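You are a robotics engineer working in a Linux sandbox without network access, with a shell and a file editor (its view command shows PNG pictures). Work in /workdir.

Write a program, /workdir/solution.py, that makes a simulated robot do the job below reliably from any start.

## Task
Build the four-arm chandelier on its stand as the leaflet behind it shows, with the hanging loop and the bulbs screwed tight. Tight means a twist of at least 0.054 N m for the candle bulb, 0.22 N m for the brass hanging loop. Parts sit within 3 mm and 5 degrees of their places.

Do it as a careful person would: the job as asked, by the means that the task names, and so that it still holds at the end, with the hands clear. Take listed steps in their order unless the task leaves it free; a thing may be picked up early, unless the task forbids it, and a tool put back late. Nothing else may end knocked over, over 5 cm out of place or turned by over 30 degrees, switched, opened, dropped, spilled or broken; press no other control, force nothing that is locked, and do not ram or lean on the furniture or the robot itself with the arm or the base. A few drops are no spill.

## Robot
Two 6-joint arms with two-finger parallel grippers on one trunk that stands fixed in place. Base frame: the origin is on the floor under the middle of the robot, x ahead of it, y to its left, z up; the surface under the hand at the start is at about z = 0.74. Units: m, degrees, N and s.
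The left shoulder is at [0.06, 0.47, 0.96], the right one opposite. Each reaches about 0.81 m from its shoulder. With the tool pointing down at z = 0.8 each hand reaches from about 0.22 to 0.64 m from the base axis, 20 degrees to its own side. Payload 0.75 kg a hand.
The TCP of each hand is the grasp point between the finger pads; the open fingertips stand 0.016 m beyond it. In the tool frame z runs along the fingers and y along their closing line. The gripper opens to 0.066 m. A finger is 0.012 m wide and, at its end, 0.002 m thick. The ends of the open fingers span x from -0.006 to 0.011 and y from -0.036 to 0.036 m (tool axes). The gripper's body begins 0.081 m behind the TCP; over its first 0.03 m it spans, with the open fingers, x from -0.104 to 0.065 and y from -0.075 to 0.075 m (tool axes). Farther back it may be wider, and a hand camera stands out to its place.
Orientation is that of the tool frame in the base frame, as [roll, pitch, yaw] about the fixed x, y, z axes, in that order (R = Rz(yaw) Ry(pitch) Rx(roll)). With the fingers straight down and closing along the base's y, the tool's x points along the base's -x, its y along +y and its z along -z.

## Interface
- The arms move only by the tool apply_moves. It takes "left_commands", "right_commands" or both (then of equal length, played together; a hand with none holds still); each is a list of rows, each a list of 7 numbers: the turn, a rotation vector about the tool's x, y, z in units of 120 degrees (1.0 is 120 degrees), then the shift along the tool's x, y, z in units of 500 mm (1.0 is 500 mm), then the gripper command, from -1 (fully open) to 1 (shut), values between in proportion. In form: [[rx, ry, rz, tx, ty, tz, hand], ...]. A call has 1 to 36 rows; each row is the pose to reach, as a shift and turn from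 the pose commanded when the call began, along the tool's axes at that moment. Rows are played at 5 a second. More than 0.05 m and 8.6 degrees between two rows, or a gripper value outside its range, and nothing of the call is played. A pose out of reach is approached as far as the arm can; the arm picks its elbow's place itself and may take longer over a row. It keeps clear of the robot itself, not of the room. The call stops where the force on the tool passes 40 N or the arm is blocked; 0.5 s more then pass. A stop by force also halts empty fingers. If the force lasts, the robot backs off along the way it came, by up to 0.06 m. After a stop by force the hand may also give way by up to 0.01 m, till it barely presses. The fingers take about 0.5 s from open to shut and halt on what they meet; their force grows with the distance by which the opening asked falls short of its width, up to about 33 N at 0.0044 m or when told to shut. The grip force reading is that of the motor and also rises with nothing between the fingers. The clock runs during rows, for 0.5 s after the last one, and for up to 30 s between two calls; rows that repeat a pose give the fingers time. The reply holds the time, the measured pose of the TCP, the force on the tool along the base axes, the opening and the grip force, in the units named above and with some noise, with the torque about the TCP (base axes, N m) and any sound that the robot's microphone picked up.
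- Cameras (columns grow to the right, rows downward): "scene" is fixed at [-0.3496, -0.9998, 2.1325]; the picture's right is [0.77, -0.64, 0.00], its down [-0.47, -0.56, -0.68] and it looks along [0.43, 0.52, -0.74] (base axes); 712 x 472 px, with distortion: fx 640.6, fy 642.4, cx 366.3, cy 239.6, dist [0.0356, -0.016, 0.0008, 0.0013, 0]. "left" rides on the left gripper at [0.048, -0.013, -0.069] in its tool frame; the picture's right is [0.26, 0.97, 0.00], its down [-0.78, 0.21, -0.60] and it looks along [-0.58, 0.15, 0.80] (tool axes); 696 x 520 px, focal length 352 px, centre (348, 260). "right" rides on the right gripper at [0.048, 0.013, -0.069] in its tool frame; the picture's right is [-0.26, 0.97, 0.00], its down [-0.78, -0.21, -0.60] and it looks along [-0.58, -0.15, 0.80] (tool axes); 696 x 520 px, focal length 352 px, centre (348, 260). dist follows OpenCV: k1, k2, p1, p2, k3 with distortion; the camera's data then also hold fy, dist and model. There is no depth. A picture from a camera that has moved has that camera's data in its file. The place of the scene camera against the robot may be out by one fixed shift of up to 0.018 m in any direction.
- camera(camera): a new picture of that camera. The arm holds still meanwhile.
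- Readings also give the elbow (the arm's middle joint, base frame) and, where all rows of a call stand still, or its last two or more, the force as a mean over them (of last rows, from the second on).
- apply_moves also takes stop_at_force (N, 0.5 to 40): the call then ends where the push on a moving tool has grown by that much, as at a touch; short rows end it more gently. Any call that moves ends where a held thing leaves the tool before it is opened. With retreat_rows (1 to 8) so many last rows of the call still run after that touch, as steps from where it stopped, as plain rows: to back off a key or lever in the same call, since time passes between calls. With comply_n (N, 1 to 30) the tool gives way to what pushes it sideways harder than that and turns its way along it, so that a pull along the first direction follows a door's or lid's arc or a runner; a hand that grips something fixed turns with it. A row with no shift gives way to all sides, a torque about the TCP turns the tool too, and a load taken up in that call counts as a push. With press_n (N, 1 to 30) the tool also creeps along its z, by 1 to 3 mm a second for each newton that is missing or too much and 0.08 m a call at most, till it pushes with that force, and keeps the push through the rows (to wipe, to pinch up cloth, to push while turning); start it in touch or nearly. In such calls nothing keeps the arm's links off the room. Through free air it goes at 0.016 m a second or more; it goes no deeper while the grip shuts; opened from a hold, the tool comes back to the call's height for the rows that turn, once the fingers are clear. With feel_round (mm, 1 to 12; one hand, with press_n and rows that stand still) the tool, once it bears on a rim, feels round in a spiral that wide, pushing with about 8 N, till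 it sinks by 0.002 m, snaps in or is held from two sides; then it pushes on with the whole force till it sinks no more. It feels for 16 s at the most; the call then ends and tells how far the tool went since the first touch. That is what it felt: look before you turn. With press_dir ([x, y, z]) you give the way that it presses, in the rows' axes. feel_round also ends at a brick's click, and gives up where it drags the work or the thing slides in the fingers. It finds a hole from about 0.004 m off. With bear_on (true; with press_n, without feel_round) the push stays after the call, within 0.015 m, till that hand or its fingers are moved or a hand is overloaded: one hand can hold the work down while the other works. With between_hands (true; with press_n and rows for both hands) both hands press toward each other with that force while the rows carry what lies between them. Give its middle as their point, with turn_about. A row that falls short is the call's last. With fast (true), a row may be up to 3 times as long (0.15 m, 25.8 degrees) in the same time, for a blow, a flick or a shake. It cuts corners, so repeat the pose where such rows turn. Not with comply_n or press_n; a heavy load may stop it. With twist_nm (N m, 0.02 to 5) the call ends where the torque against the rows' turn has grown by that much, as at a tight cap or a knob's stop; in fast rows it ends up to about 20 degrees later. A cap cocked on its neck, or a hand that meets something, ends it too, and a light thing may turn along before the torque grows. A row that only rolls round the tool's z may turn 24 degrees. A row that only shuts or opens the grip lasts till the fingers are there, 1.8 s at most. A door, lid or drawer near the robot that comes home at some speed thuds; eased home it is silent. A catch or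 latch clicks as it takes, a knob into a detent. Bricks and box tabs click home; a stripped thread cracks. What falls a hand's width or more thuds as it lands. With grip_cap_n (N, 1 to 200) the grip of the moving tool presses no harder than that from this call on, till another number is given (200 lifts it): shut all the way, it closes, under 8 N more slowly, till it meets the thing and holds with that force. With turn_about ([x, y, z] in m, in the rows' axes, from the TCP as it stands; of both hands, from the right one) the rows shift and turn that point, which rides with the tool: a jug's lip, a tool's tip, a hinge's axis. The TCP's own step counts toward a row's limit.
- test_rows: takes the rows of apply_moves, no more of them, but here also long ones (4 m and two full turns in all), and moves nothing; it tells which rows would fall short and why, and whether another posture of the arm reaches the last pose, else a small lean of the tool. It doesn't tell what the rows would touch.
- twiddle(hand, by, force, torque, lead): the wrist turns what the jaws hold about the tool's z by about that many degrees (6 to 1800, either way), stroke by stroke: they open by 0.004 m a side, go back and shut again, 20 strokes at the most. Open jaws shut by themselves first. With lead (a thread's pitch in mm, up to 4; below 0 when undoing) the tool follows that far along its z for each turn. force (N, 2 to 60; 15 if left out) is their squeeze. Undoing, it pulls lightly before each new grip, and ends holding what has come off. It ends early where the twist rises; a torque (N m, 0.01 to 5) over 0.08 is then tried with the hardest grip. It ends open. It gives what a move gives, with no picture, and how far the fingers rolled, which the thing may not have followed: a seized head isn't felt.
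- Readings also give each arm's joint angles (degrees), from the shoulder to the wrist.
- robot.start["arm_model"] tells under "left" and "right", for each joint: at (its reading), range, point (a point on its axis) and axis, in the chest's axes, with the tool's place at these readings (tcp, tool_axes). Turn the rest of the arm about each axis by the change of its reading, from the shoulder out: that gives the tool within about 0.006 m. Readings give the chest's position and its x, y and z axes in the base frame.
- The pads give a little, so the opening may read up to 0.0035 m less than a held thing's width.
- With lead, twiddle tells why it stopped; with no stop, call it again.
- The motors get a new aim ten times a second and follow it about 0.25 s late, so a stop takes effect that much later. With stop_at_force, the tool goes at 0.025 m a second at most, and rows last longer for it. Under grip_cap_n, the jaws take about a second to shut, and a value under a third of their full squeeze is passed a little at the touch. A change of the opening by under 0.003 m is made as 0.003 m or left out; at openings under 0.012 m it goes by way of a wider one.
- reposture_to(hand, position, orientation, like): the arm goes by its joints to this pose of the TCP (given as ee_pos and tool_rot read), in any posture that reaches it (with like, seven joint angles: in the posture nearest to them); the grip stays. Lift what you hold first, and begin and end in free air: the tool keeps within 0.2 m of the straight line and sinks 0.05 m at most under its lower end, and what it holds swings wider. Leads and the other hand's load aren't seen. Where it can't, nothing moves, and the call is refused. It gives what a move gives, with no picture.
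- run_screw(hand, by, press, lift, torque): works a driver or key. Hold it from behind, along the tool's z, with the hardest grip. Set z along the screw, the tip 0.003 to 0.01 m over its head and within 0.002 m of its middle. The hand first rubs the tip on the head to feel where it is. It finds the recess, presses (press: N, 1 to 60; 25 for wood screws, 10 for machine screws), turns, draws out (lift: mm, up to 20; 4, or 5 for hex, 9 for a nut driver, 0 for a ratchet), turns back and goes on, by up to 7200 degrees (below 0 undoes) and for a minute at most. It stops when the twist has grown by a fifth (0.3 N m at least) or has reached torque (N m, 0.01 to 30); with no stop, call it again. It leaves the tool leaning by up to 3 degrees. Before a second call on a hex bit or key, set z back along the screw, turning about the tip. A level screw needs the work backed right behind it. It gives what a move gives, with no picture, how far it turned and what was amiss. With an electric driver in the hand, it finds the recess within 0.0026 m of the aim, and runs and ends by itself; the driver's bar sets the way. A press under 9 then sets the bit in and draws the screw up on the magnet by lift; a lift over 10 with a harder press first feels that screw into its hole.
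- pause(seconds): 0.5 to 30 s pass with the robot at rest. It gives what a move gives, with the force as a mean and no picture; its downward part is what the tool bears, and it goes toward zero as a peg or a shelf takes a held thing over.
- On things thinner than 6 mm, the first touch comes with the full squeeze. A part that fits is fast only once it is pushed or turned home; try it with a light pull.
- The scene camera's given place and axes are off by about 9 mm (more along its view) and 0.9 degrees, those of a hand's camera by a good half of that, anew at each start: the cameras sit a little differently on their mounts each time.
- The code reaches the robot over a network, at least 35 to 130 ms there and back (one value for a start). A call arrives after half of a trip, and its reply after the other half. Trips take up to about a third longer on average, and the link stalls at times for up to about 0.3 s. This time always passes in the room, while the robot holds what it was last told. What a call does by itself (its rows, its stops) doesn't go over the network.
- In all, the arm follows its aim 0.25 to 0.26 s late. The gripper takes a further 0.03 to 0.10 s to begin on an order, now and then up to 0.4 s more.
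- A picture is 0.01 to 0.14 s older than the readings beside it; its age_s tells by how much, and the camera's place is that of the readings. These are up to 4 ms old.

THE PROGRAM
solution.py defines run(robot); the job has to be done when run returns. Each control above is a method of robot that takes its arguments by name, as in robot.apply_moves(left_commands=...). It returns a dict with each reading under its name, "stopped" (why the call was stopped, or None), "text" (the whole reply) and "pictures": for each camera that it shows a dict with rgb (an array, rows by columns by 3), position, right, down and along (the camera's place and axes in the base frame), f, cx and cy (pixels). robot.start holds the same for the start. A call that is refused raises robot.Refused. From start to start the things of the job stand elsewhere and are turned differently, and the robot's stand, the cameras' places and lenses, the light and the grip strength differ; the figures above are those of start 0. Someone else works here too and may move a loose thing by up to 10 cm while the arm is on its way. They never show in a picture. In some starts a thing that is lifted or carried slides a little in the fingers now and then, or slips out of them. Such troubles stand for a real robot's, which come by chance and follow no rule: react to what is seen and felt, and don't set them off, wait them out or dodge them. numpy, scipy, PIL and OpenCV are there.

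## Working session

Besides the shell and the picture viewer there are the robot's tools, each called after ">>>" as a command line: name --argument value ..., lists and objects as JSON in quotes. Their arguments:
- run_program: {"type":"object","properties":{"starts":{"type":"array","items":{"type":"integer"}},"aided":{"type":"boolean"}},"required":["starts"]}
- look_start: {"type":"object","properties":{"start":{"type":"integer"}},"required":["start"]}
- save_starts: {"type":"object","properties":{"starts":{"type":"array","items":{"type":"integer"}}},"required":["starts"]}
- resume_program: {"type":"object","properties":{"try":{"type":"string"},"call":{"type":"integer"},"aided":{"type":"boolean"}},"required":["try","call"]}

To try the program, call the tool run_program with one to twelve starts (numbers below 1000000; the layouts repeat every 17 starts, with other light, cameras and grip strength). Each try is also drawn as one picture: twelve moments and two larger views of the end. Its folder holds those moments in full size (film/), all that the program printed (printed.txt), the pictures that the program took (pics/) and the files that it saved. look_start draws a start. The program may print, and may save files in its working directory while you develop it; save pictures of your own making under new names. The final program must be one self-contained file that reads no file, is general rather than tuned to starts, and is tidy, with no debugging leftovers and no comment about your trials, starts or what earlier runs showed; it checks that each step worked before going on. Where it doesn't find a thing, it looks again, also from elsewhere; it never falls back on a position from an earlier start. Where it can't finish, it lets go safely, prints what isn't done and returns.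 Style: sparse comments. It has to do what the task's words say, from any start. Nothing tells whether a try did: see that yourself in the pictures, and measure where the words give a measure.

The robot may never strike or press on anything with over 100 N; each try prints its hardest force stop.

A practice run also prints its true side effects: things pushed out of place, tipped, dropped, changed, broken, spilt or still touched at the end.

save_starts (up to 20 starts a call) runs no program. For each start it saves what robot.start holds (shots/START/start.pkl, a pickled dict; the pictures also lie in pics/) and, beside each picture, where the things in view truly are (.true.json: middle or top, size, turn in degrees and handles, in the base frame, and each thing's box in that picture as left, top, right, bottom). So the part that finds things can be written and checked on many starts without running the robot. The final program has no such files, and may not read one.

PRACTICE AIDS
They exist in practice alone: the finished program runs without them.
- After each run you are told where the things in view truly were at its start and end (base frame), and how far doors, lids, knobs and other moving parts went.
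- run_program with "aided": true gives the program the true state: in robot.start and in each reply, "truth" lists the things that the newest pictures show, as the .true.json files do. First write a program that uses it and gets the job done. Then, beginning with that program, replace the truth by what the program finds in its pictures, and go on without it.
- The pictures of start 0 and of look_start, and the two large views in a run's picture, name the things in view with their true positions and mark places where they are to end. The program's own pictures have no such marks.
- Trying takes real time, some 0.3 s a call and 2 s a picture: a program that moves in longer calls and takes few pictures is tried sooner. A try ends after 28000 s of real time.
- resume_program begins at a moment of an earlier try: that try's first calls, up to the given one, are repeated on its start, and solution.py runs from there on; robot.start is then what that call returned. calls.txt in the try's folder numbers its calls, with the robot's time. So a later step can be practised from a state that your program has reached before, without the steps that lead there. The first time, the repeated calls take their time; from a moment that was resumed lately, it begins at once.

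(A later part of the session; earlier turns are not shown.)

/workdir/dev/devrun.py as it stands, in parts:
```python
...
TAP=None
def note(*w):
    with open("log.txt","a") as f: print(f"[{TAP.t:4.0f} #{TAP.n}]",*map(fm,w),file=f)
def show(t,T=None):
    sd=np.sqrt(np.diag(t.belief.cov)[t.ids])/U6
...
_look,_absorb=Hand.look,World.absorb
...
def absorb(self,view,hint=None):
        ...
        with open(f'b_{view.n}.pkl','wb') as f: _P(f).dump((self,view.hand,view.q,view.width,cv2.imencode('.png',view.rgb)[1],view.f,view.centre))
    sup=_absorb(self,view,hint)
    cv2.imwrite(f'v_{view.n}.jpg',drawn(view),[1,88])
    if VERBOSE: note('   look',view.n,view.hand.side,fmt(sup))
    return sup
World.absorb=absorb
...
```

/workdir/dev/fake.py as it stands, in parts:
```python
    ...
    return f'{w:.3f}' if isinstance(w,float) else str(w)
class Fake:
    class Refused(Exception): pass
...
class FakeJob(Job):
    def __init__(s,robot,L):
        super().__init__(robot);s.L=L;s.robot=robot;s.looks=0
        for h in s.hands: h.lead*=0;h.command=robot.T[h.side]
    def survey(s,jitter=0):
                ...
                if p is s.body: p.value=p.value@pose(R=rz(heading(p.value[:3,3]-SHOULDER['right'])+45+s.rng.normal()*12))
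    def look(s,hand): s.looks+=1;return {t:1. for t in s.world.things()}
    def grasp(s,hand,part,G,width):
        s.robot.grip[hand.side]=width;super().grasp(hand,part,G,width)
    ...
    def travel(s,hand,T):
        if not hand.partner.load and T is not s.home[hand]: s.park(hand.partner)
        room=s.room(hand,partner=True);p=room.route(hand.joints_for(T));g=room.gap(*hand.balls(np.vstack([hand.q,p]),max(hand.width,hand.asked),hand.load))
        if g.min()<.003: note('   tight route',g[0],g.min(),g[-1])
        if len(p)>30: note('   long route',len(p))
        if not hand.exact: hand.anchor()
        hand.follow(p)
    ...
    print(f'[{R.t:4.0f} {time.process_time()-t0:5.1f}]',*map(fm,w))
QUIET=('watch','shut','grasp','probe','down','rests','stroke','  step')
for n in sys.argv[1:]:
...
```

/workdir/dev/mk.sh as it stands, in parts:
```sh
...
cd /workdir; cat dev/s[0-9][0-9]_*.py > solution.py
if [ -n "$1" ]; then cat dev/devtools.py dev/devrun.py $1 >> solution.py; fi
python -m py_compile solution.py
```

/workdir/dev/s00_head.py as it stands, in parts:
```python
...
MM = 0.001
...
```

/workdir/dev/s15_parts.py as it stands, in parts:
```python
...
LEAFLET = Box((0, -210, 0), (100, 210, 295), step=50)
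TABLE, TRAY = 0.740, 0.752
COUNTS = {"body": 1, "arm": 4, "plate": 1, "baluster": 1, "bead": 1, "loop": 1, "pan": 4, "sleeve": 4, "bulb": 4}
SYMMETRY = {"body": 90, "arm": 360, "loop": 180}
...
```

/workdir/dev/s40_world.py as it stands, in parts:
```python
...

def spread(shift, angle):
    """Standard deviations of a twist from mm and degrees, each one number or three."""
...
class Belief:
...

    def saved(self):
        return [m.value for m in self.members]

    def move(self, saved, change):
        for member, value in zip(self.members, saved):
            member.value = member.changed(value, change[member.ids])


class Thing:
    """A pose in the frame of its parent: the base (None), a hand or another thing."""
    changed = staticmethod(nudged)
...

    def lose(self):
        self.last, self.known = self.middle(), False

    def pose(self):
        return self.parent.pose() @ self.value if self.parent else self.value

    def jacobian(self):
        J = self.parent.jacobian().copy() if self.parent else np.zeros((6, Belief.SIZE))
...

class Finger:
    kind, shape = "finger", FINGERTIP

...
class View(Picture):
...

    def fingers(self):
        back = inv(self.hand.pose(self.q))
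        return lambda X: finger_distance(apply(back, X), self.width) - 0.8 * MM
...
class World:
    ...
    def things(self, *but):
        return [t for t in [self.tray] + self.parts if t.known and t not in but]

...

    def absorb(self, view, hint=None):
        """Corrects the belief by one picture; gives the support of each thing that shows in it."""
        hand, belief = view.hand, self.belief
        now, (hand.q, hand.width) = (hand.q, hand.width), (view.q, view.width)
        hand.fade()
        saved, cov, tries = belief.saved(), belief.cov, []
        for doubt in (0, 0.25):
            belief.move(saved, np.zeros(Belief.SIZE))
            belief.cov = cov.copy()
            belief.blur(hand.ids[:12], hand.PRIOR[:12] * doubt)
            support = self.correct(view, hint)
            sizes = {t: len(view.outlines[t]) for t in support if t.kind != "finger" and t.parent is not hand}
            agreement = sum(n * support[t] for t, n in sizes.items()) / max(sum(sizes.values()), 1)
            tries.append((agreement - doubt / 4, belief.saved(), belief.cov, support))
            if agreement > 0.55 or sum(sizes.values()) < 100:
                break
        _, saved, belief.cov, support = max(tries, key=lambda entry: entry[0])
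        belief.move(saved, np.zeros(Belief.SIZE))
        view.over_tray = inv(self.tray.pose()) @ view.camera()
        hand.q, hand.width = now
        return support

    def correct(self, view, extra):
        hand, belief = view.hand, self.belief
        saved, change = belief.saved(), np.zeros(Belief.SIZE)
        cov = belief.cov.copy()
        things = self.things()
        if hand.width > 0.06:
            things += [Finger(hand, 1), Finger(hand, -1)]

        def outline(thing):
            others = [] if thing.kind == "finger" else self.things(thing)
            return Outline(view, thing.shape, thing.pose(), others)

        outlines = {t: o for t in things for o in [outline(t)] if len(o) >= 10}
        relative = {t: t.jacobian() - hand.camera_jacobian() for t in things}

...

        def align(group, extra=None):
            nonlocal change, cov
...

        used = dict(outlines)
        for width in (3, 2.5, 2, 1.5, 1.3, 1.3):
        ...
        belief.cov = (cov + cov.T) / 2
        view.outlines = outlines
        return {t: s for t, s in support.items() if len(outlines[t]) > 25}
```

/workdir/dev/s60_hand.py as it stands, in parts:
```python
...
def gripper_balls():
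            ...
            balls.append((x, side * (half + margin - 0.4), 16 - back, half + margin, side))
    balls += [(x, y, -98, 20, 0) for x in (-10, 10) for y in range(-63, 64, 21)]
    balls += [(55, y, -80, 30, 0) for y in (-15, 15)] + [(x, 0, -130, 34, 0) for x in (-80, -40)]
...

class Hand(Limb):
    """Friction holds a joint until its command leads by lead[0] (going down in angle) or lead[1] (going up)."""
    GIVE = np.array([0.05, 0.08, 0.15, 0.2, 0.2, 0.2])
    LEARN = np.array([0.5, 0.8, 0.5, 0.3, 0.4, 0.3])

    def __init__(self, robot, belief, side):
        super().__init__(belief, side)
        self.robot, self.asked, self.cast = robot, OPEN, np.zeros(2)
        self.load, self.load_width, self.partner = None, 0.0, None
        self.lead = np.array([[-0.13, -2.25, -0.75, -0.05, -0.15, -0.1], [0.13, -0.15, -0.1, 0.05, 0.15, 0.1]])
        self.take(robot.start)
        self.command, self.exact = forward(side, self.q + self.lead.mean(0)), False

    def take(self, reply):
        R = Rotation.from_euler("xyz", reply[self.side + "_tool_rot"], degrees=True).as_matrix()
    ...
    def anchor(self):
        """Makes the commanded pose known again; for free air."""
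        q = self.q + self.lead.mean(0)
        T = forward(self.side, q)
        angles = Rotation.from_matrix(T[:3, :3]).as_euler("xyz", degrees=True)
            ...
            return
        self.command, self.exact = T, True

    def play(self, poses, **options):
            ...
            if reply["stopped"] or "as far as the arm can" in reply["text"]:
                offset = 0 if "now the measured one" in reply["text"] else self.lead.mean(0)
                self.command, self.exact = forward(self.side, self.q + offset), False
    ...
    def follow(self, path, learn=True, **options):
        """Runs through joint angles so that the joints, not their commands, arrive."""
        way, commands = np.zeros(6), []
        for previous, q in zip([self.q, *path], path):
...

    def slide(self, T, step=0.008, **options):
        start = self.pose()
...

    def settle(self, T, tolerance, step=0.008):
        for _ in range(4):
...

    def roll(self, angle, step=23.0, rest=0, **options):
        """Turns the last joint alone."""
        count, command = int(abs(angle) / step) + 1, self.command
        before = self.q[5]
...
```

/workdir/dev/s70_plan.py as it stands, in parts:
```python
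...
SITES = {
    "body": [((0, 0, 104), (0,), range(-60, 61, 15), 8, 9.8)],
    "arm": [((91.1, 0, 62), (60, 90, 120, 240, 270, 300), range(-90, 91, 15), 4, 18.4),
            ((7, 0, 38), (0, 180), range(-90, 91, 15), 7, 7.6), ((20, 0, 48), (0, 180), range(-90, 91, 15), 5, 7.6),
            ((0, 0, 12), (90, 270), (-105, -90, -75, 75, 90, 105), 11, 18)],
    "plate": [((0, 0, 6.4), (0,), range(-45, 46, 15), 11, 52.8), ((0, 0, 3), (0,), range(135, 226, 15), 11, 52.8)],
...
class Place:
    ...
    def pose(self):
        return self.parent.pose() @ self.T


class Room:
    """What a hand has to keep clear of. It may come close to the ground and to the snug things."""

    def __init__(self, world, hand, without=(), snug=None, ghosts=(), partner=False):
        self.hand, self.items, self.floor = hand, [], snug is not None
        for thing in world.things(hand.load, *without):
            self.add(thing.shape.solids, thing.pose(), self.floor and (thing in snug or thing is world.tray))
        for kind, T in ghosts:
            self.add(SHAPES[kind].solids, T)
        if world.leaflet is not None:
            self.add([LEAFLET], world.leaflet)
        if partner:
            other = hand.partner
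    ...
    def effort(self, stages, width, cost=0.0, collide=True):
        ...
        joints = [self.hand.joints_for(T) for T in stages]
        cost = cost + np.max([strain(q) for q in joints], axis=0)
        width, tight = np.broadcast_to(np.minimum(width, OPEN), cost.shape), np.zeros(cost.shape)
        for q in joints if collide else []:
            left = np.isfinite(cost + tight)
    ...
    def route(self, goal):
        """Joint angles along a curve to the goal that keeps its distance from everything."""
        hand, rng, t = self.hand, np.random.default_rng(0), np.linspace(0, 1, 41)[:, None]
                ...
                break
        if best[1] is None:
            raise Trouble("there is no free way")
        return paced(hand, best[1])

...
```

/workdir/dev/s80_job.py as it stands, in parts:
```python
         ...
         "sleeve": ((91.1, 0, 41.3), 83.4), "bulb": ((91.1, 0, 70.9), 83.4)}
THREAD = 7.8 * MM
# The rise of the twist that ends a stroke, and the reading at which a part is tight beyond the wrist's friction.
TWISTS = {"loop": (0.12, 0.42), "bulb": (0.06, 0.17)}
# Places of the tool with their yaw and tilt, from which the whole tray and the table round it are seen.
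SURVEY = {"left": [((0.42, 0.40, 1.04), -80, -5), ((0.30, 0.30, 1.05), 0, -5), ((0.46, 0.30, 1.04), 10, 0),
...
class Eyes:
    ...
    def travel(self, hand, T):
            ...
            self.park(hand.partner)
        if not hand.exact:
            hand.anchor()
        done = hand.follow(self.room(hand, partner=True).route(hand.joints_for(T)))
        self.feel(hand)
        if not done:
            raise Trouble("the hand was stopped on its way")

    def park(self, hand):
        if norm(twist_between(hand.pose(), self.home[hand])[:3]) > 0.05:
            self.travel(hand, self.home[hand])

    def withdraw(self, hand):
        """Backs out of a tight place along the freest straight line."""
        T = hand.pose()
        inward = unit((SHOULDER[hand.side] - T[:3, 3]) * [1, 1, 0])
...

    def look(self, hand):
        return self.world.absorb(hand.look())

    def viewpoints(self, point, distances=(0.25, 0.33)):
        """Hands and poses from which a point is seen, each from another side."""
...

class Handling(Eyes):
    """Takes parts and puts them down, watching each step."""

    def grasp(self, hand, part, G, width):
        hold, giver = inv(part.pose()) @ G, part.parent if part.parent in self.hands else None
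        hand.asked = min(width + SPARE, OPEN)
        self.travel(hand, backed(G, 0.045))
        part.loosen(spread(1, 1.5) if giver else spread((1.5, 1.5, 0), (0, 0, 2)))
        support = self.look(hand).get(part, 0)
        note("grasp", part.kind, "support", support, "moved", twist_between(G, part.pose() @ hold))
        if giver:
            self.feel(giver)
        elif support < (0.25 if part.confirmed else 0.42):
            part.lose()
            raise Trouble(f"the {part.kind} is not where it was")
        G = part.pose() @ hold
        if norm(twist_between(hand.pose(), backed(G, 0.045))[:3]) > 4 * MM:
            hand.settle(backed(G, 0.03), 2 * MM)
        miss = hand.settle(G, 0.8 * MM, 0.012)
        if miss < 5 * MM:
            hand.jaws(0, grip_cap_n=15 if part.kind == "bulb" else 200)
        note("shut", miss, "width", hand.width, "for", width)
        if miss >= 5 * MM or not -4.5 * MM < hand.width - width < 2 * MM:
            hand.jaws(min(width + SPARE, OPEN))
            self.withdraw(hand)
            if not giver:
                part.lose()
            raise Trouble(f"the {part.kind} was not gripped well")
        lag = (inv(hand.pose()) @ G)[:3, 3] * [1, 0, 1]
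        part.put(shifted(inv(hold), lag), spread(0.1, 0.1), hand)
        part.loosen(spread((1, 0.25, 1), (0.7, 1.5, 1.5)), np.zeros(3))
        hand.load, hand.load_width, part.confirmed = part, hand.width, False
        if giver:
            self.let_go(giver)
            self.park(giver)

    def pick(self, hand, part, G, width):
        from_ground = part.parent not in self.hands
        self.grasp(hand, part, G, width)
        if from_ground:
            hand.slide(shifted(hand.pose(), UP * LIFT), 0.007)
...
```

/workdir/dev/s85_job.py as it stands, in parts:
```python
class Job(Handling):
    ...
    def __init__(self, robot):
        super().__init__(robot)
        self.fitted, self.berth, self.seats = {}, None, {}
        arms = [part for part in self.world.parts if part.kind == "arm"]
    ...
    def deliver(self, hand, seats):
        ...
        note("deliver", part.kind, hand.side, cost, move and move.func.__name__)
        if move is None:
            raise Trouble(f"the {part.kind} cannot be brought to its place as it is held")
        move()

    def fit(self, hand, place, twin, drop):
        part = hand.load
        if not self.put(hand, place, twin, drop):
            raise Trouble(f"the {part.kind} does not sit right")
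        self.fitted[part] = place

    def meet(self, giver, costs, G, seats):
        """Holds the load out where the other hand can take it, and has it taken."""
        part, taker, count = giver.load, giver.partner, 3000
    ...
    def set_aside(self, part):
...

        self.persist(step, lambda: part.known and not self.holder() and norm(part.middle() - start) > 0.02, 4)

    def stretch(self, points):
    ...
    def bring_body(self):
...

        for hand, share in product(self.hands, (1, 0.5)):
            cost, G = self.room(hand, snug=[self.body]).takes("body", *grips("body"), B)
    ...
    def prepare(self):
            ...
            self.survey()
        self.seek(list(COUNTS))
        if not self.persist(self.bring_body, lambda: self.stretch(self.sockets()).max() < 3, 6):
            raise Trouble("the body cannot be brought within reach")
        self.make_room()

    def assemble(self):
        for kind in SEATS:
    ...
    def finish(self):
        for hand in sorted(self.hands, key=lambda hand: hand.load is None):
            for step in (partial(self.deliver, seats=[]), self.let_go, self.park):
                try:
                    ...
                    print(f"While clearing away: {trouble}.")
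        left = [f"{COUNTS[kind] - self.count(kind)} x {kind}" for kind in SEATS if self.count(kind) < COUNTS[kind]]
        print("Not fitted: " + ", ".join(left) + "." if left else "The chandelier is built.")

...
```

```bash
cd /workdir; export OMP_NUM_THREADS=1 OPENBLAS_NUM_THREADS=1; cat > tmp/f5.py <<'E'
exec(open('dev/lib.py').read())
R=pickle.load(open('tmp/fr.pkl','rb'))
def fr(q):
    up=(ry(q[1])@UPPER_ARM)[0];T=forward('right',q);reach=norm((T[:3,3]-T[:3,2]*.1-SHOULDER['right'])[:2]);a,b=reach+up,reach-up
    return np.array([0,-.314-1.621*a,-.084-.956*b,0,0,0]),np.array([.143,.486+.98*a,.155+.89*b,.123,.207,.193])
for r in R:
    b,h=fr(r['q']);cs=np.vstack([r['c0'],r['cs']]);dq=r['q']-r['q0'];d=cs[-1]-cs[max(len(cs)-5,0)]
    r['ok']=(np.abs(dq)>.15)&(np.sign(d)==np.sign(dq))&(np.abs(d)>.1);r['res']=cs[-1]-r['q']-b-np.sign(dq)*h
    P=forward(r['s'],cs)[:,:3,3];r['len']=norm(np.diff(P,axis=0)).sum()*1000
pairs=[(a,b) for a,b in zip(R,R[1:]) if a['run']==b['run'] and a['s']==b['s'] and b['n']-a['n']<=2 and a['w']>.005]
for j in (0,1,2):
  for lo,hi in((0,4),(4,8),(8,16),(16,30),(30,60),(60,150),(150,900)):
    P=np.array([(a['res'][j],b['res'][j]) for a,b in pairs if a['ok'][j] and b['ok'][j] and lo<=b['len']<hi and abs(a['res'][j])<1 and abs(b['res'][j])<1])
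    if len(P)>8: print(j,lo,len(P),'slope',np.polyfit(*P.T,1).round(2),'sd',P.std(0).round(2),'sd diff',np.diff(P).std().round(2))
E
python tmp/f5.py
```

```text
0 0 12 slope [ 0.59 -0.12] sd [0.23 0.18] sd diff 0.15
0 4 16 slope [1.52 0.04] sd [0.26 0.41] sd diff 0.17
0 8 55 slope [0.53 0.01] sd [0.21 0.15] sd diff 0.14
0 16 79 slope [ 0.22 -0.02] sd [0.15 0.11] sd diff 0.16
0 30 160 slope [ 0.39 -0.01] sd [0.13 0.12] sd diff 0.13
0 60 344 slope [0.28 0.01] sd [0.14 0.13] sd diff 0.16
0 150 657 slope [0.18 0.  ] sd [0.14 0.2 ] sd diff 0.23
1 0 73 slope [ 0.61 -0.04] sd [0.32 0.26] sd diff 0.21
1 4 33 slope [ 0.69 -0.03] sd [0.32 0.29] sd diff 0.2
1 8 86 slope [0.58 0.07] sd [0.29 0.29] sd diff 0.27
1 16 172 slope [0.36 0.08] sd [0.27 0.27] sd diff 0.31
1 30 218 slope [0.37 0.06] sd [0.26 0.27] sd diff 0.3
1 60 346 slope [ 0.29 -0.02] sd [0.21 0.23] sd diff 0.27
1 150 689 slope [ 0.32 -0.01] sd [0.21 0.24] sd diff 0.27
2 0 68 slope [0.24 0.04] sd [0.45 0.29] sd diff 0.44
2 4 75 slope [0.02 0.08] sd [0.4  0.32] sd diff 0.5
2 8 137 slope [ 0.43 -0.  ] sd [0.39 0.35] sd diff 0.38
2 16 184 slope [ 0.3  -0.03] sd [0.37 0.34] sd diff 0.41
2 30 240 slope [ 0.35 -0.01] sd [0.35 0.34] sd diff 0.39
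2 60 375 slope [0.07 0.03] sd [0.26 0.28] sd diff 0.37
2 150 712 slope [ 0.08 -0.01] sd [0.29 0.28] sd diff 0.39
```

```bash
cd /workdir/dev; mkdir -p ../bak; cp -r /workdir/dev ../bak/dev_023; python - <<'E'
import re
def sub(f,a,b,n=1):
    s=open(f).read();assert s.count(a)>=1,(f,a);open(f,'w').write(s.replace(a,b) if n==0 else s.replace(a,b,n))
def between(f,a,b,new):
    s=open(f).read();i=s.index(a);j=s.index(b,i) if b else len(s);open(f,'w').write(s[:i]+new+s[j:])

open('s20_kin.py','a').write('''

def friction(q):
    """By how many degrees each joint's command has to lead it: against sagging, and toward where it goes."""
    upper = (ry(q[1]) @ UPPER_ARM)[0]
    reach = norm((apply(forward("right", q), -0.1 * UP) - SHOULDER["right"])[:2])
    shoulder, elbow = reach + upper, reach - upper
    return (np.array([0, -0.31 - 1.62 * shoulder, -0.08 - 0.96 * elbow, 0, 0, 0]),
            np.array([0.14, 0.49 + 0.98 * shoulder, 0.15 + 0.89 * elbow, 0.12, 0.2, 0.19]))
''')
sub('s20_kin.py','''    shoulder, elbow = reach + upper, reach - upper
    return (np.array([0, -0.31 - 1.62 * shoulder, -0.08 - 0.96 * elbow, 0, 0, 0]),
            np.array([0.14, 0.49 + 0.98 * shoulder, 0.15 + 0.89 * elbow, 0.12, 0.2, 0.19]))''','''    return (np.array([0, -0.31 - 1.62 * (reach + upper), -0.08 - 0.96 * (reach - upper), 0, 0, 0]),
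            np.array([0.14, 0.49 + 0.98 * (reach + upper), 0.15 + 0.89 * (reach - upper), 0.12, 0.2, 0.19]))''')
f='s60_hand.py'
sub(f,"    balls += [(x, y, -98, 20, 0) for x in (-10, 10) for y in range(-63, 64, 21)]","    balls += [(x, y, -95, 16, 0) for x in (-21, 0, 21) for y in range(-63, 64, 21)]")
between(f,'class Hand(Limb):','    def take(self','''class Hand(Limb):
    """Keeps track of the way in which each joint leans on its friction, and of how its aim has drifted."""
    GIVE = np.array([0.04, 0.08, 0.1, 0.03, 0.03, 0.05])

    def __init__(self, robot, belief, side):
        super().__init__(belief, side)
        self.robot, self.asked, self.cast = robot, OPEN, np.zeros(2)
        self.load, self.load_width, self.partner = None, 0.0, None
        self.way, self.drift, self.shunned = np.zeros(6), np.zeros(6), []
        self.take(robot.start)
        self.command, self.exact = forward(side, self.q + friction(self.q)[0]), False

''')
sub(f,"        q = self.q + self.lead.mean(0)\n","        q = self.q + friction(self.q)[0]\n")
sub(f,"        self.command, self.exact = T, True","        self.command, self.exact, self.way = T, True, np.zeros(6)")
sub(f,'else self.lead.mean(0)','else friction(self.q)[0]')
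between(f,'        way, commands = np.zeros(6), []','    def slide(','''        commands = []
        for previous, q in zip([self.q, *path], path):
            self.way = np.clip(self.way + (q - previous) / self.GIVE, -1, 1)
            self.drift = self.drift * np.exp(-norm(q - previous) / 15)
            sag, drag = friction(q)
            commands.append(forward(self.side, q + sag + self.way * drag + self.drift))
        done = self.play(commands + commands[-1:], **options)
        if done and learn:
            self.drift += 0.7 * np.clip(path[-1] - self.q, -0.6, 0.6)
        return done

''')
between(f,'    def settle(','    def roll(','''    def settle(self, T, tolerance, step=0.008, tip=np.zeros(3), way=UP):
        """Brings a point of the tool to where it is at T; the wrist, with its low friction, trims it across the way."""
        across, done = np.eye(3) - np.outer(way, way), self.slide(T, step)
        for attempt in range(7):
            if not done:
                self.shunned.append(self.joints_for(T))
                raise Trouble("the hand was stopped")
            now = apply(self.pose(), tip)
            miss = apply(T, tip) - now
            level = abs(miss @ way) < (1.5 + 0.3 * attempt) * MM
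            note("     settle", miss * 1000, "q", self.joints_for(T) - self.q + 0j)
            if attempt == 6 or level and norm(miss @ across) < tolerance:
                return norm(miss)
            if level and norm(miss @ across) < 3 * MM:
                slopes = np.array([apply(self.pose(self.q + d), tip) - now for d in np.eye(6)[3:5]]) @ across
                trim = np.linalg.solve(slopes @ slopes.T + (0.7 * MM) ** 2 * np.eye(2), slopes @ miss)
                done = self.follow([self.q + np.r_[0, 0, 0, trim, 0]])
            else:
                done = self.slide(T, step)

''')
sub(f,'''    def roll(self, angle, step=23.0, rest=0, **options):
        """Turns the last joint alone."""
''','''    def roll(self, angle, step=23.0, rest=0, **options):
        """Turns the last joint alone."""
''')

f='s15_parts.py'
sub(f,"TABLE, TRAY = 0.740, 0.752\n","""FURNITURE = [Box((-300, -617, 700), (185, 617, 850), step=500), Box((-300, -1100, 700), (275, -655, 1300), step=500)]
TABLE, TRAY = 0.740, 0.752
""")
f='s70_plan.py'
sub(f,'"body": [((0, 0, 104), (0,), range(-60, 61, 15), 8, 9.8)],','"body": [((0, 0, 113), (0,), range(-60, 61, 15), 10, 9.8)],')
sub(f,'''            ((0, 0, 12), (90, 270), (-105, -90, -75, 75, 90, 105), 11, 18)],''','''            ((0, 0, 12), (90, 270), (-105, -90, -75, 75, 90, 105), 11, 18),
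            ((91.1, 0, 64), (90, 270), (-90, -75, -60, -45, 45, 60, 75, 90), 10, 18.4)],''')
sub(f,'''        return self.parent.pose() @ self.T

''','''        return self.parent.pose() @ self.T

    def tool(self, load, height, pitch=0.0):
        """The pose of the tool that holds its load so high above the place."""
        return shifted(self.pose() @ pose(R=ry(-pitch)), UP * height) @ inv(load.value)

    def height(self, part):
        return part.pose()[2, 3] - self.pose()[2, 3]

''')
sub(f,'''        if world.leaflet is not None:
            self.add([LEAFLET], world.leaflet)
''','''        self.add(FURNITURE, np.eye(4))
        if world.leaflet is not None:
            self.add([LEAFLET], world.leaflet)
''')
sub(f,'''        cost = cost + np.max([strain(q) for q in joints], axis=0)
''','''        cost = cost + np.max([strain(q) for q in joints], axis=0)
        cost = cost + sum(4 * (np.abs(joints[0] - q).max(-1) < 12) for q in self.hand.shunned)
''')

f='s40_world.py'
sub(f,'''    def saved(self):
        return [m.value for m in self.members]
''','''    def saved(self):
        return [m.value for m in self.members]

    def state(self):
        return self.saved(), self.cov.copy()

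    def restore(self, state):
        self.move(state[0], np.zeros(self.SIZE))
        self.cov = state[1].copy()
''')
sub(f,'''    def lose(self):
        self.last, self.known = self.middle(), False
''','''    def lose(self):
        self.last, self.known = self.middle(), False

    def carriers(self):
        """The thing and those on which it rides."""
        return [self] + (self.parent.carriers() if isinstance(self.parent, Thing) else [])
''')
sub(f,"        return [t for t in [self.tray] + self.parts if t.known and t not in but]","        return [t for t in [self.tray] + self.parts if all(c.known for c in t.carriers()) and t not in but]")
between(f,'    def absorb(self, view, hint=None):','    def correct(','''    def absorb(self, view, hint=None):
        """Corrects the belief by one picture."""
        hand, belief = view.hand, self.belief
        now, (hand.q, hand.width) = (hand.q, hand.width), (view.q, view.width)
        hand.fade()
        before, tries = belief.state(), []
        for doubt in (0, 0.25):
            belief.restore(before)
            belief.blur(hand.ids[:12], hand.PRIOR[:12] * doubt)
            self.correct(view, hint)
            agreement = view.agreement([t for t in self.things() if t.parent is not hand], 100)
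            tries.append((agreement - doubt / 4, belief.state(), view.outlines, view.support))
            if agreement > 0.55:
                break
        _, best, view.outlines, view.support = max(tries, key=lambda entry: entry[0])
        belief.restore(best)
        view.over_tray = inv(self.tray.pose()) @ view.camera()
        hand.q, hand.width = now

    def spot(self, view, thing, plays, pivot=None, witnesses=None):
        """Takes a picture in, giving a thing more and more play until it fits; says how well it does."""
        view.hand.fade()
        before, tries = self.belief.state(), []
        for k, play in enumerate(plays):
            self.belief.restore(before)
            thing.loosen(play, pivot)
            self.absorb(view)
            agreement = view.agreement(witnesses or [thing])
            tries.append((min(agreement, 0.99) - 0.06 * k - (k > 0) * (agreement == 1), agreement, self.belief.state(), view.outlines, view.support))
            if agreement > 0.55:
                break
        _, agreement, best, view.outlines, view.support = max(tries, key=lambda entry: entry[0])
        self.belief.restore(best)
        return agreement

''')
between(f,'        def align(group, extra=None):','        used = dict(outlines)','''        def align(mover, group, extra):
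            nonlocal change, cov
            J = relative[mover]
            X, n = (np.vstack(v) for v in zip(*[outlines[t].seen(hand.camera(), t.pose())[:3:2] for t in group]))
            S = J @ cov @ J.T
            twist = search(view, hand.camera(), X, n, S, extra, 3000 if extra else 500)
            gain = cov @ J.T @ np.linalg.pinv(S, 1e-12)
            change, cov = change + gain @ twist, cov - 0.999 * gain @ J @ cov
            belief.move(saved, change)

        def unsure(thing):
            scales = np.repeat([1, thing.shape.reach / 3], 3)
            return isinstance(thing.parent, Limb) or np.diag(cov)[thing.ids] @ scales ** 2 > (2 * MM) ** 2

        groups = {mover: [] for mover in fingers[:1] + things}
        for thing in outlines:
            groups[fingers[0] if thing in fingers else next(filter(unsure, thing.carriers()), self.tray)].append(thing)
        for mover, group in groups.items():
            if group and max(map(doubt, group)) > 2.5:
                align(mover, group, extra if mover is self.tray else None)
                outlines.update({t: o for t in group for o in [outline(t)] if len(o) >= 10})

''')
sub(f,'''        things = self.things()
        if hand.width > 0.06:
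            things += [Finger(hand, 1), Finger(hand, -1)]

        def outline(thing):
            others = [] if thing.kind == "finger" else self.things(thing)
            return Outline(view, thing.shape, thing.pose(), others)
''','''        fingers = [Finger(hand, 1), Finger(hand, -1)] if hand.width > 0.06 else []
        things = fingers + self.things()

        def outline(thing):
            return Outline(view, thing.shape, thing.pose(), [] if thing in fingers else self.things(thing))
''')
sub(f,"{mover: [] for mover in fingers[:1] + things}","{mover: [] for mover in things}")
sub(f,'''        view.outlines = outlines
        return {t: s for t, s in support.items() if len(outlines[t]) > 25}''','''        view.outlines, view.support = outlines, support''')
sub(f,'''    def fingers(self):
        back = inv(self.hand.pose(self.q))''','''    def agreement(self, things, least=25):
        """The share of the things' outlines that lies on edges; UNSEEN if too little of them is in view."""
        sizes = {thing: len(self.outlines[thing]) for thing in things if thing in self.outlines}
        total = sum(sizes.values())
        return sum(size * self.support[thing] for thing, size in sizes.items()) / total if total > least else UNSEEN

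    def fingers(self):
        back = inv(self.hand.pose(self.q))''')
sub(f,'''            tries.append((min(agreement, 0.99) - 0.06 * k - (k > 0) * (agreement == 1), agreement, self.belief.state(), view.outlines, view.support))
''','''            tries.append((agreement - 0.06 * k, agreement, self.belief.state(), view.outlines, view.support))
''')
sub(f,'''            if agreement > 0.55:
                break
        _, agreement, best''','''            if agreement > 0.55 or agreement == UNSEEN:
                break
        _, agreement, best''')
sub(f,'''            if agreement > 0.55:
                break
        _, best''','''            if agreement > 0.55 or agreement == UNSEEN:
                break
        _, best''')
sub(f,'def spread(shift, angle):','UNSEEN = 0.3\n\n\ndef spread(shift, angle):')
sub(f,'''class Finger:
    kind, shape = "finger", FINGERTIP''','''class Finger:
    kind, shape = "finger", FINGERTIP''')
E
head -12 s40_world.py
```

```text
# ---------------------------------------------------------------- estimation

UNSEEN = 0.3


def spread(shift, angle):
    """Standard deviations of a twist from mm and degrees, each one number or three."""
    return np.r_[np.broadcast_to(shift, 3) * MM, np.broadcast_to(angle, 3) * DEG]
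```

```bash
cd /workdir/dev; cat > ed.py <<'E'
def sub(f,a,b,n=1):
    s=open(f).read();assert s.count(a)>=1,(f,a);open(f,'w').write(s.replace(a,b) if n==0 else s.replace(a,b,n))
def between(f,a,b,new):
    s=open(f).read();i=s.index(a);j=s.index(b,i) if b else len(s);open(f,'w').write(s[:i]+new+s[j:])
E
python - <<'E'
from ed import *
f='s80_job.py'
between(f,'# The rise of the twist','# Places of the tool','''# Degrees run in briskly, degrees a step from there on, the rise of the twist that ends a stroke, and the reading
# at which a part is tight with room for the wrist's friction.
TWISTS = {"loop": (1700, 5, 0.12, 0.38), "bulb": (980, 2.5, 0.06, 0.17)}
# An arm goes in with its socket high and against the outer wall of its slot: the other way round it wedges.
PITCH, OUTWARD = 1.5, 0.8 * MM
''')
between(f,'        if not hand.exact:\n            hand.anchor()','    def park(','''        if not hand.exact:
            hand.anchor()
        goal = hand.joints_for(T)
        path = self.room(hand, partner=True).route(goal)
        if path is None:
            self.withdraw(hand)
            path = self.room(hand, partner=True).route(goal)
        if path is None or not hand.follow(path):
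            hand.shunned.append(goal)
            self.withdraw(hand)
            raise Trouble("the way is blocked")
        self.feel(hand)

''')
sub(f,'''    def look(self, hand):
        return self.world.absorb(hand.look())

''','')
between(f,'class Handling(Eyes):',None,'''class Handling(Eyes):
    """Takes parts and puts them down, watching each step."""

    def grasp(self, hand, part, G, width):
        hold, giver = inv(part.pose()) @ G, part.parent if part.parent in self.hands else None
        hand.asked = min(width + SPARE, OPEN)
        self.travel(hand, backed(G, 0.045))
        plays = [spread(1, 1.5), spread(4, 5)] if giver else [spread((1.5, 1.5, 0), (0, 0, 2)), spread((8, 8, 0), (0, 0, 10))]
        support = self.world.spot(hand.look(), part, plays)
        moved, G = twist_between(G, part.pose() @ hold), part.pose() @ hold
        note("grasp", part.kind, "support", support, "moved", moved)
        if giver:
            self.feel(giver)
        elif support < (0.25 if part.confirmed else 0.4):
            part.lose()
            raise Trouble(f"the {part.kind} is not where it was")
        if norm(moved[:3]) > 8 * MM:
            raise Trouble(f"the {part.kind} has moved")
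        if norm(twist_between(hand.pose(), backed(G, 0.045))[:3]) > 4 * MM:
            hand.slide(backed(G, 0.03))
        hand.slide(backed(G, 0.009), 0.012)
        miss = hand.settle(G, 0.8 * MM, way=G[:3, 2])
        if miss < 5 * MM:
            hand.jaws(0, grip_cap_n=SQUEEZE.get(part.kind, 200))
        note("shut", miss, "width", hand.width, "for", width)
        if miss >= 5 * MM or not -4.5 * MM < hand.width - width < 2 * MM:
            hand.shunned.append(hand.q)
            hand.jaws(min(width + SPARE, OPEN))
            self.withdraw(hand)
            if not giver:
                part.lose()
            raise Trouble(f"the {part.kind} was not gripped well")
        lag = (inv(hand.pose()) @ G)[:3, 3] * [1, 0, 1]
        part.put(shifted(inv(hold), lag), spread(0.1, 0.1), hand)
        part.loosen(spread((1, 0.25, 1), (0.7, 1.5, 1.5)), np.zeros(3))
        hand.load, hand.load_width, part.confirmed = part, hand.width, False
        if giver:
            self.let_go(giver)
            self.park(giver)

    def pick(self, hand, part, G, width):
        from_ground = part.parent not in self.hands
        self.grasp(hand, part, G, width)
        if from_ground:
            hand.slide(shifted(hand.pose(), UP * LIFT), 0.007)
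        self.watch(hand)

    def watch(self, hand):
        """Finds how the load lies in the fingers, also after it has slid."""
        self.feel(hand)
        part, before, view = hand.load, hand.load.value, hand.look()
        plays = [spread((0.4, 0.05, 0.4), (0.2, 0.8, 0.6)), spread((3, 0.3, 4), (1, 8, 5)), spread((4, 0.5, 5), (8, 30, 25))]
        support = self.world.spot(view, part, plays, np.zeros(3))
        note("watch", part.kind, support, twist_between(before, part.value))
        if support < 0.2:
            part.value = before
            self.set_down(hand)
            raise Trouble(f"the {part.kind} is not recognised in the fingers")
        return view

    def locate(self, view):
        """Follows the chandelier if it has been pushed; False if it is not to be seen near its place."""
        witnesses = [part for part in self.world.things() if part.kind == "arm" and part.parent is self.body] or [self.body]
        plays = [spread((3, 3, 0), (0, 0, 4)), spread((12, 12, 0), (0, 0, 15))]
        note("locate", view.agreement(witnesses))
        return view.agreement(witnesses) > 0.45 or self.world.spot(view, self.body, plays, witnesses=witnesses) >= UNSEEN

    def sight(self, hand, place):
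        """Looks at the load and at where it is to go."""
        before = hand.load.value
        if place.final:
            self.body.loosen(spread((0.3, 0.3, 0), (0, 0, 0.4)))
        view = self.watch(hand)
        if place.final and not self.locate(view):
            self.body.lose()
            raise Trouble("the body is not where it was")
        if norm(twist_between(before, hand.load.value) / spread(8, 8)) > 1:
            raise Trouble(f"the {hand.load.kind} has slid in the fingers")

    def let_go(self, hand):
        hand.load, hand.asked, hand.way = None, min(hand.load_width + SPARE + 2 * MM, OPEN), np.zeros(6)
        hand.follow([hand.q] * 3, learn=False)
        self.withdraw(hand)

    def set_down(self, hand):
        """Lowers a load, however it lies in the fingers, onto the freest spot within reach."""
        part, room = hand.load, self.room(hand, snug=[], partner=True)
        studs = apply(part.value, part.shape.studs)
        turns = pose(R=rz(np.arange(0, 360, 45))[:, None] @ ry(np.array([-45, 0, 45])) @ DOWN).reshape(-1, 4, 4)
        X = apply(turns, np.vstack([studs, UP * 0.018]))
        feet = np.c_[X[..., :2].mean(1), X[..., 2].min(1) - 3 * MM]
        T = shifted(turns, apply(self.tray.pose(), grid((-0.12, -0.36), (0.13, 0.3), 0.04))[:, None] - feet)
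        cost = 6 * (1 - ramp(room.gap(apply(T, studs), 0.0), 0, 0.025)) + 30 * (X[..., 2].mean(1) - feet[:, 2])
        cost = room.effort([T, shifted(T, UP * 0.04)], hand.width + SPARE, cost + norm(T[..., :3, 3] - hand.pose()[:3, 3]))
        note("set down", part.kind, cost.min())
        if np.isfinite(cost.min()):
            T = T.reshape(-1, 4, 4)[cost.argmin()]
            self.travel(hand, shifted(T, UP * 0.04))
            hand.slide(shifted(T, -4 * MM * UP), learn=False, stop_at_force=20)
        part.attach(None)
        part.lose()
        self.let_go(hand)

    def put(self, hand, place, twin, drop):
        """Puts the load in a place and sees that it is there, taking hold again if it has not gone home."""
        part, place = hand.load, Place(place.parent, place.T @ twin, place.entry, place.final)
        self.travel(hand, place.tool(part, place.entry + HOVER))
        self.sight(hand, place)
        hold, width = inv(part.value), hand.load_width + 1.5 * MM
        for attempt in range(3):
            if attempt:
                self.grasp(hand, part, part.pose() @ hold, width)
            if place.entry:
                self.insert(hand, place)
            else:
                hand.slide(place.tool(part, 4 * MM))
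            hand.slide(place.tool(part, drop - 3 * MM), 7 * MM, learn=False)
            self.feel(hand)
            note("down", part.kind, "height", place.height(part), "drop", drop)
            rest, firm = place.T, True
            if place.final and part.kind in SCREWS:
                firm = self.screw(hand, place)
                rest = place.T @ pose(-UP * THREAD, rz(heading(place.pose()[:3, :3].T @ hand.pose()[:3, 0])))
                self.body.loosen(spread((2, 2, 0), (0, 0, 4)))
            part.put(rest, spread(0.1, 0.1), place.parent)
            self.let_go(hand)
            if not self.rests(hand, part, place):
                part.lose()
                raise Trouble(f"the {part.kind} is not where it was put")
            if firm and (part.value - rest)[2, 3] < (2.5 * MM if place.entry else np.inf):
                return True
        return False

    def insert(self, hand, place):
        """Tries until the load is seen to be on its guide, and an arm to be home."""
        part, arm = hand.load, hand.load.kind == "arm"
        probe = max(place.entry - (0.007 if arm else 0.011), -0.005)
        for attempt in range(10):
            if place.height(part) > place.entry:
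                hand.slide(place.tool(part, place.entry + 8 * MM, PITCH * arm))
                self.sight(hand, place)
                aside = place.pose()[:3, 0] * OUTWARD * arm + rz(137 * attempt) @ [MM * (attempt > 1), 0, 0]
                above = shifted(place.tool(part, place.entry + 3 * MM, PITCH * arm), aside)
                miss = hand.settle(above, 0.35 * MM, tip=part.value[:3, 3])
                hand.slide(shifted(hand.pose(), UP * (probe - place.height(part))), 3.5 * MM, learn=False)
                note("probe", part.kind, attempt, "miss", miss, "depth", place.entry - place.height(part),
                     "off", (inv(place.pose()) @ part.pose())[:2, 3], "w", hand.width - hand.load_width)
            if self.seat(hand, place) if arm else self.sunk(hand, place)[0] > min(4 * MM, place.entry / 2):
                return
            hand.slide(shifted(hand.pose(), UP * (place.entry + HOVER - place.height(part))), learn=False)
            part.loosen(spread((1, 0.3, 1.5), (0.7, 3, 2)), np.zeros(3))
            if place.final:
                place.parent.loosen(spread(0.4, 0.2))
        hand.shunned.append(hand.q)
        if place.final:
            self.body.lose()
        raise Trouble(f"the {part.kind} does not go on")

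    def seat(self, hand, place):
        """Pushes an arm down step by step, lifting its socket where it droops."""
        pitch = PITCH
        for _ in range(7):
            depth, droop = self.sunk(hand, place)
            if not 2.5 * MM < depth < place.entry - 1.8 * MM:
                return depth > 2.5 * MM
            pitch = min(pitch + max(droop, 0), 6)
            height = max(place.entry - depth - 0.01, -3 * MM)
            hand.slide(shifted(place.tool(hand.load, height, pitch), place.pose()[:3, 0] * OUTWARD), 4 * MM, learn=False)
        return False

    def sunk(self, hand, place):
        """How far the load is on its guide and how it droops; pressed, it gives way in the fingers."""
        self.feel(hand)
        belief, part = self.world.belief, hand.load
        before = belief.state()
        belief.blur(hand.ids[18:], spread(1, 0.3))
        support = self.world.spot(hand.look(), part, [spread((1, 0.3, 1.5), (3, 3, 2)), spread((3, 1, 4), (8, 8, 6))], np.zeros(3))
        depth, droop = place.entry - place.height(part), (place.pose() - part.pose())[2, 0] / DEG
        note("sunk", part.kind, support, "depth", depth, "droop", droop, "off", (inv(place.pose()) @ part.pose())[:2, 3], "w", hand.width - hand.load_width)
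        belief.restore(before)
        return depth, droop

    def rests(self, hand, part, place):
        """Whether a part that was let go is seen at its place, or higher up on its guide."""
        rest, views = part.value, self.viewpoints(part.middle(), (0.16, 0.22))
        plays = [spread((0.5, 0.5, 4), (1, 1, 2)), spread((2, 2, 8), (4, 4, 20))]
        if not place.entry:
            plays = [spread((1, 1, 0.3), (1, 1, 4)), spread((6, 6, 0.5), (2, 2, 20))]
        for attempt in range(3):
            view = self.view_from(*next(views)) if attempt else hand.look()
            part.put(rest, spread(0.1, 0.1), place.parent)
            support = self.world.spot(view, part, plays)
            miss = apply(part.value, part.shape.middle) - apply(rest, part.shape.middle)
            note("rests", part.kind, attempt, support, twist_between(rest, part.value))
            if support > 0.38 and (not place.entry or norm(miss[:2]) < 4 * MM and miss[2] > -4 * MM):
                return True
            if place.final:
                self.locate(view)
        return False

    def screw(self, hand, place):
        """Turns the load tight: a first stroke about the thread's axis, then strokes of the wrist alone."""
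        part = hand.load
        brisk, step, rise, tight = TWISTS[part.kind]
        angles = np.arange(8, 310, 8)
        sinking = -UP * (2 * MM + angles[:, None] / 360 * SCREWS[part.kind])
        path = hand.joints_for(shifted(spun(hand.pose(), place.pose()[:3, 3], -angles), sinking))
        path = path[np.cumsum(np.isinf(strain(path))) == 0]
        hand.follow(path, learn=False)
        self.feel(hand)
        turned, wide = 8.0 * len(path), max(hand.load_width + 0.016, 0.05)
        hand.jaws(wide)
        level = grips(part.kind)[0][unease(part.kind, grips(part.kind)[0]).argmin()][2, 3] - THREAD / 2
        axis = pose(place.pose()[:3, 3], rz(heading(-hand.pose()[:, 0]))) @ pose(UP * level, DOWN)
        hand.settle(axis, 0.7 * MM)
        for stroke in range(18):
            roll = MIRROR[hand.side] * hand.q[5]
            back = 180 * ((roll + 165) // 180) if part.kind == "loop" else roll + 155
            hand.roll(-back)
            hand.jaws(0, grip_cap_n=SQUEEZE.get(part.kind, 200))
            if abs(hand.width - hand.load_width) > 4 * MM:
                note("regrip width", hand.width)
                break
            start, angle = hand.q[5], 158 - roll + back
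            fast = np.clip(brisk - turned, 0, angle)
            free = all(hand.roll(span, pace, twist_nm=rise) for span, pace in ((fast, 20), (angle - fast, step)) if span > 1)
            turned += abs(hand.q[5] - start)
            note("stroke", stroke, "turned", turned, "twist", hand.twist, "free", free, "z", hand.pose()[2, 3])
            readings = [hand.twist]
            while (not free or readings[-1] > 0.7 * tight) and abs(hand.q[5]) < 165 and len(readings) < 12:
                hand.roll(step, rest=3)
                readings.append(hand.twist)
                note("  step", hand.twist, "lag", inverse(hand.side, hand.command)[5] - hand.q[5], "q5", hand.q[5], hand.width, hand.pose()[:3, 3])
                if np.mean(readings[-2:]) > tight:
                    return True
            hand.jaws(wide)
        return False
''')
sub(f,"THREAD = 7.8 * MM\n",'THREAD = 7.8 * MM\nSQUEEZE = {"bulb": 15}\n')
sub('s70_plan.py','''        if best[1] is None:
            raise Trouble("there is no free way")
        return paced(hand, best[1])''','''        return None if best[1] is None else paced(hand, best[1])''')
sub('s70_plan.py','"""Joint angles along a curve to the goal that keeps its distance from everything."""','"""Joint angles along a curve to the goal that keeps its distance from everything, or None."""')
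f='s85_job.py'
sub(f,'''        if move is None:
            raise Trouble''','''        if move is None:
            self.set_down(hand)
            raise Trouble''')
sub(f,'''        if not self.put(hand, place, twin, drop):
            raise Trouble(f"the {part.kind} does not sit right")
        self.fitted[part] = place
''','''        if not self.put(hand, place, twin, drop):
            if part.kind == "arm":
                raise Trouble("the arm does not go home")
            self.faults.append(f"a {part.kind} does not go home")
        self.fitted[part] = place
''')
sub(f,"self.fitted, self.berth, self.seats = {}, None, {}","self.fitted, self.berth, self.seats, self.faults = {}, None, {}, []")
sub(f,'''        left = [f"{COUNTS[kind] - self.count(kind)} x {kind}" for kind in SEATS if self.count(kind) < COUNTS[kind]]
        print("Not fitted: " + ", ".join(left) + "." if left else "The chandelier is built.")''','''        self.faults += [f"{COUNTS[kind] - self.count(kind)} x {kind} not fitted" for kind in SEATS if self.count(kind) < COUNTS[kind]]
        print("Not done: " + "; ".join(self.faults) + "." if self.faults else "The chandelier is built.")''')
sub(f,"for step in (partial(self.deliver, seats=[]), self.let_go, self.park):","for step in (partial(self.deliver, seats=[]), self.set_down, self.park):")
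sub(f,'''        self.persist(step, lambda: part.known and not self.holder() and norm(part.middle() - start) > 0.02, 4)
''','''        self.persist(step, lambda: part.known and not self.holder() and norm(part.middle() - start) > 0.02, 5)
        if self.holder():
            self.set_down(self.holder())
''')
sub(f,'''        self.seek(list(COUNTS))
''','''        self.seek(list(COUNTS))
        holders = apply(self.tray.pose(), np.array([(x * MM, 0.36, 0) for x in COLUMNS]))
        for part in self.loose():
            if part.kind == "arm" and lean(part.pose()) < 30 and norm(holders - part.pose()[:3, 3]).min() > 0.012:
                self.set_aside(part)
''')
sub(f,'''        for hand, share in product(self.hands, (1, 0.5)):''','''        for hand, share in product(self.hands, (1, 0.5)):''')
f='devrun.py'
sub(f,'''    sup=_absorb(self,view,hint)
    cv2.imwrite(f'v_{view.n}.jpg',drawn(view),[1,88])
    if VERBOSE: note('   look',view.n,view.hand.side,fmt(sup))
    return sup''','''    _absorb(self,view,hint)
    cv2.imwrite(f'v_{view.n}.jpg',drawn(view),[1,88])
    if VERBOSE: note('   look',view.n,view.hand.side,fmt({t:s for t,s in view.support.items() if len(view.outlines[t])>25}))''')
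sub(f,'''def show(t,T=None):''','''_print=print
def print(*w,**k):
    if 'file' not in k and TAP: note('PRINT',*w)
    if 'file' in k or not str(w[0]).startswith('Trying'): _print(*w,**k)
def show(t,T=None):''')
f='fake.py'
sub(f,"for h in s.hands: h.lead*=0;h.command=robot.T[h.side]","""for h in s.hands: h.command=robot.T[h.side]
        s.world.spot=lambda *a,**k:1.""")
sub(f,"    def look(s,hand): s.looks+=1;return {t:1. for t in s.world.things()}\n","    def locate(s,view): return True\n")
sub(f,"class Fake:","def friction(q): return np.zeros(6),np.zeros(6)\ndef _look(h): J.looks+=1\nHand.look=_look\nclass Fake:")
between(f,"        room=s.room(hand,partner=True);p=","        if g.min()<.003","""        room=s.room(hand,partner=True);p=room.route(hand.joints_for(T))
        if p is None: note('   NO ROUTE');return super().travel(hand,T)
        g=room.gap(*hand.balls(np.vstack([hand.q,p]),max(hand.width,hand.asked),hand.load))
""")
sub(f,"QUIET=('watch',","QUIET=('     settle','sunk','room','watch',")
E
cat ../tmp/all.sh; cd ..; export OMP_NUM_THREADS=1 OPENBLAS_NUM_THREADS=1; timeout 550 python dev/fake.py 1 > tmp/o1.txt 2>&1 & timeout 550 python dev/fake.py 3 > tmp/o3.txt 2>&1; wait; head -30 tmp/o1.txt | cut -c1-150; tail -3 tmp/o1.txt tmp/o3.txt
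```

```text
export OMP_NUM_THREADS=1 OPENBLAS_NUM_THREADS=1
python dev/fake.py 0 1 2 3 4 5 > tmp/o1.txt 2>&1 &
python dev/fake.py 6 7 9 13 14 15 > tmp/o2.txt 2>&1; wait
cat tmp/o1.txt tmp/o2.txt | grep -E "SUMMARY|Trying|!!|tight route|Error|File|berth|Not fitted|WHY|blocker" | cut -c1-150 | uniq | head -${1:-70}
=== layout 1
[  45   0.8] plan arm left cost 7.112 take 0.000 grip 32 put
[  59   1.5] deliver arm left 7.115 put
[  59   1.5]    SPOT arm [0.483 0.26  0.752]
[  59   1.5]    put slope 0 arm left drop 0 q [35.0, 43.0, 71.0, -0.0, 66.0, 65.0]
Trying again: the arm cannot be moved out of the way.
Trying again: the arm cannot be moved out of the way.
Trying again: the arm cannot be moved out of the way.
[  74  10.4] berth [ 0.364 -0.16   0.752] from [ 0.5   -0.101  0.752] cost 1.684
[  74  10.6] plan pan right cost 3.438 take 0.000 grip 4 put
[  86  10.8] deliver pan right 3.440 put
[  86  10.8]    SPOT pan [ 0.511 -0.53   0.74 ]
[  86  10.8]    put slope 0 pan right drop 0 q [-8.0, 38.0, 93.0, 0.0, 48.0, -8.0]
[  98  11.1] plan pan right cost 3.369 take 0.000 grip 4 put
[ 107  11.3] deliver pan right 3.371 put
[ 107  11.3]    SPOT pan [ 0.421 -0.598  0.74 ]
[ 107  11.3]    put slope 0 pan right drop 0 q [-19.0, 29.0, 112.0, 0.0, 39.0, -19.0]
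[ 118  11.4] drag 0.062 right 15.000 turn -43.880 yaw to be 0.538
[ 134  11.5] lag [ 0. -0.  0.]
[ 147  11.7] plan arm left cost 0.341 take 0.075 grip 20 fit
[ 159  11.7] deliver arm left 0.265 fit
[ 159  11.7]    put slope 15 arm left drop 0 q [65.0, 50.0, 46.0, -14.0, 78.0, -111.0]
[ 176  11.8] plan arm left cost 1.276 take 0.276 grip 17 fit
[ 187  11.8] deliver arm left 1.000 fit
[ 187  11.8]    put slope 30 arm left drop 0 q [71.0, 50.0, 49.0, 10.0, 52.0, -21.0]
[ 202  12.2] plan arm left cost 3.000 take 1.000 grip 101 meet
[ 214  12.2] deliver arm left 2.000 meet
[ 214  12.3] meet 0.316 [0.428 0.011 0.812] 4.453
[ 217  12.4] plan arm right cost 0.007 take 0.007 grip 19 fit
[ 231  12.4] deliver arm right 0.000 fittail: option used in invalid context -- 3
```

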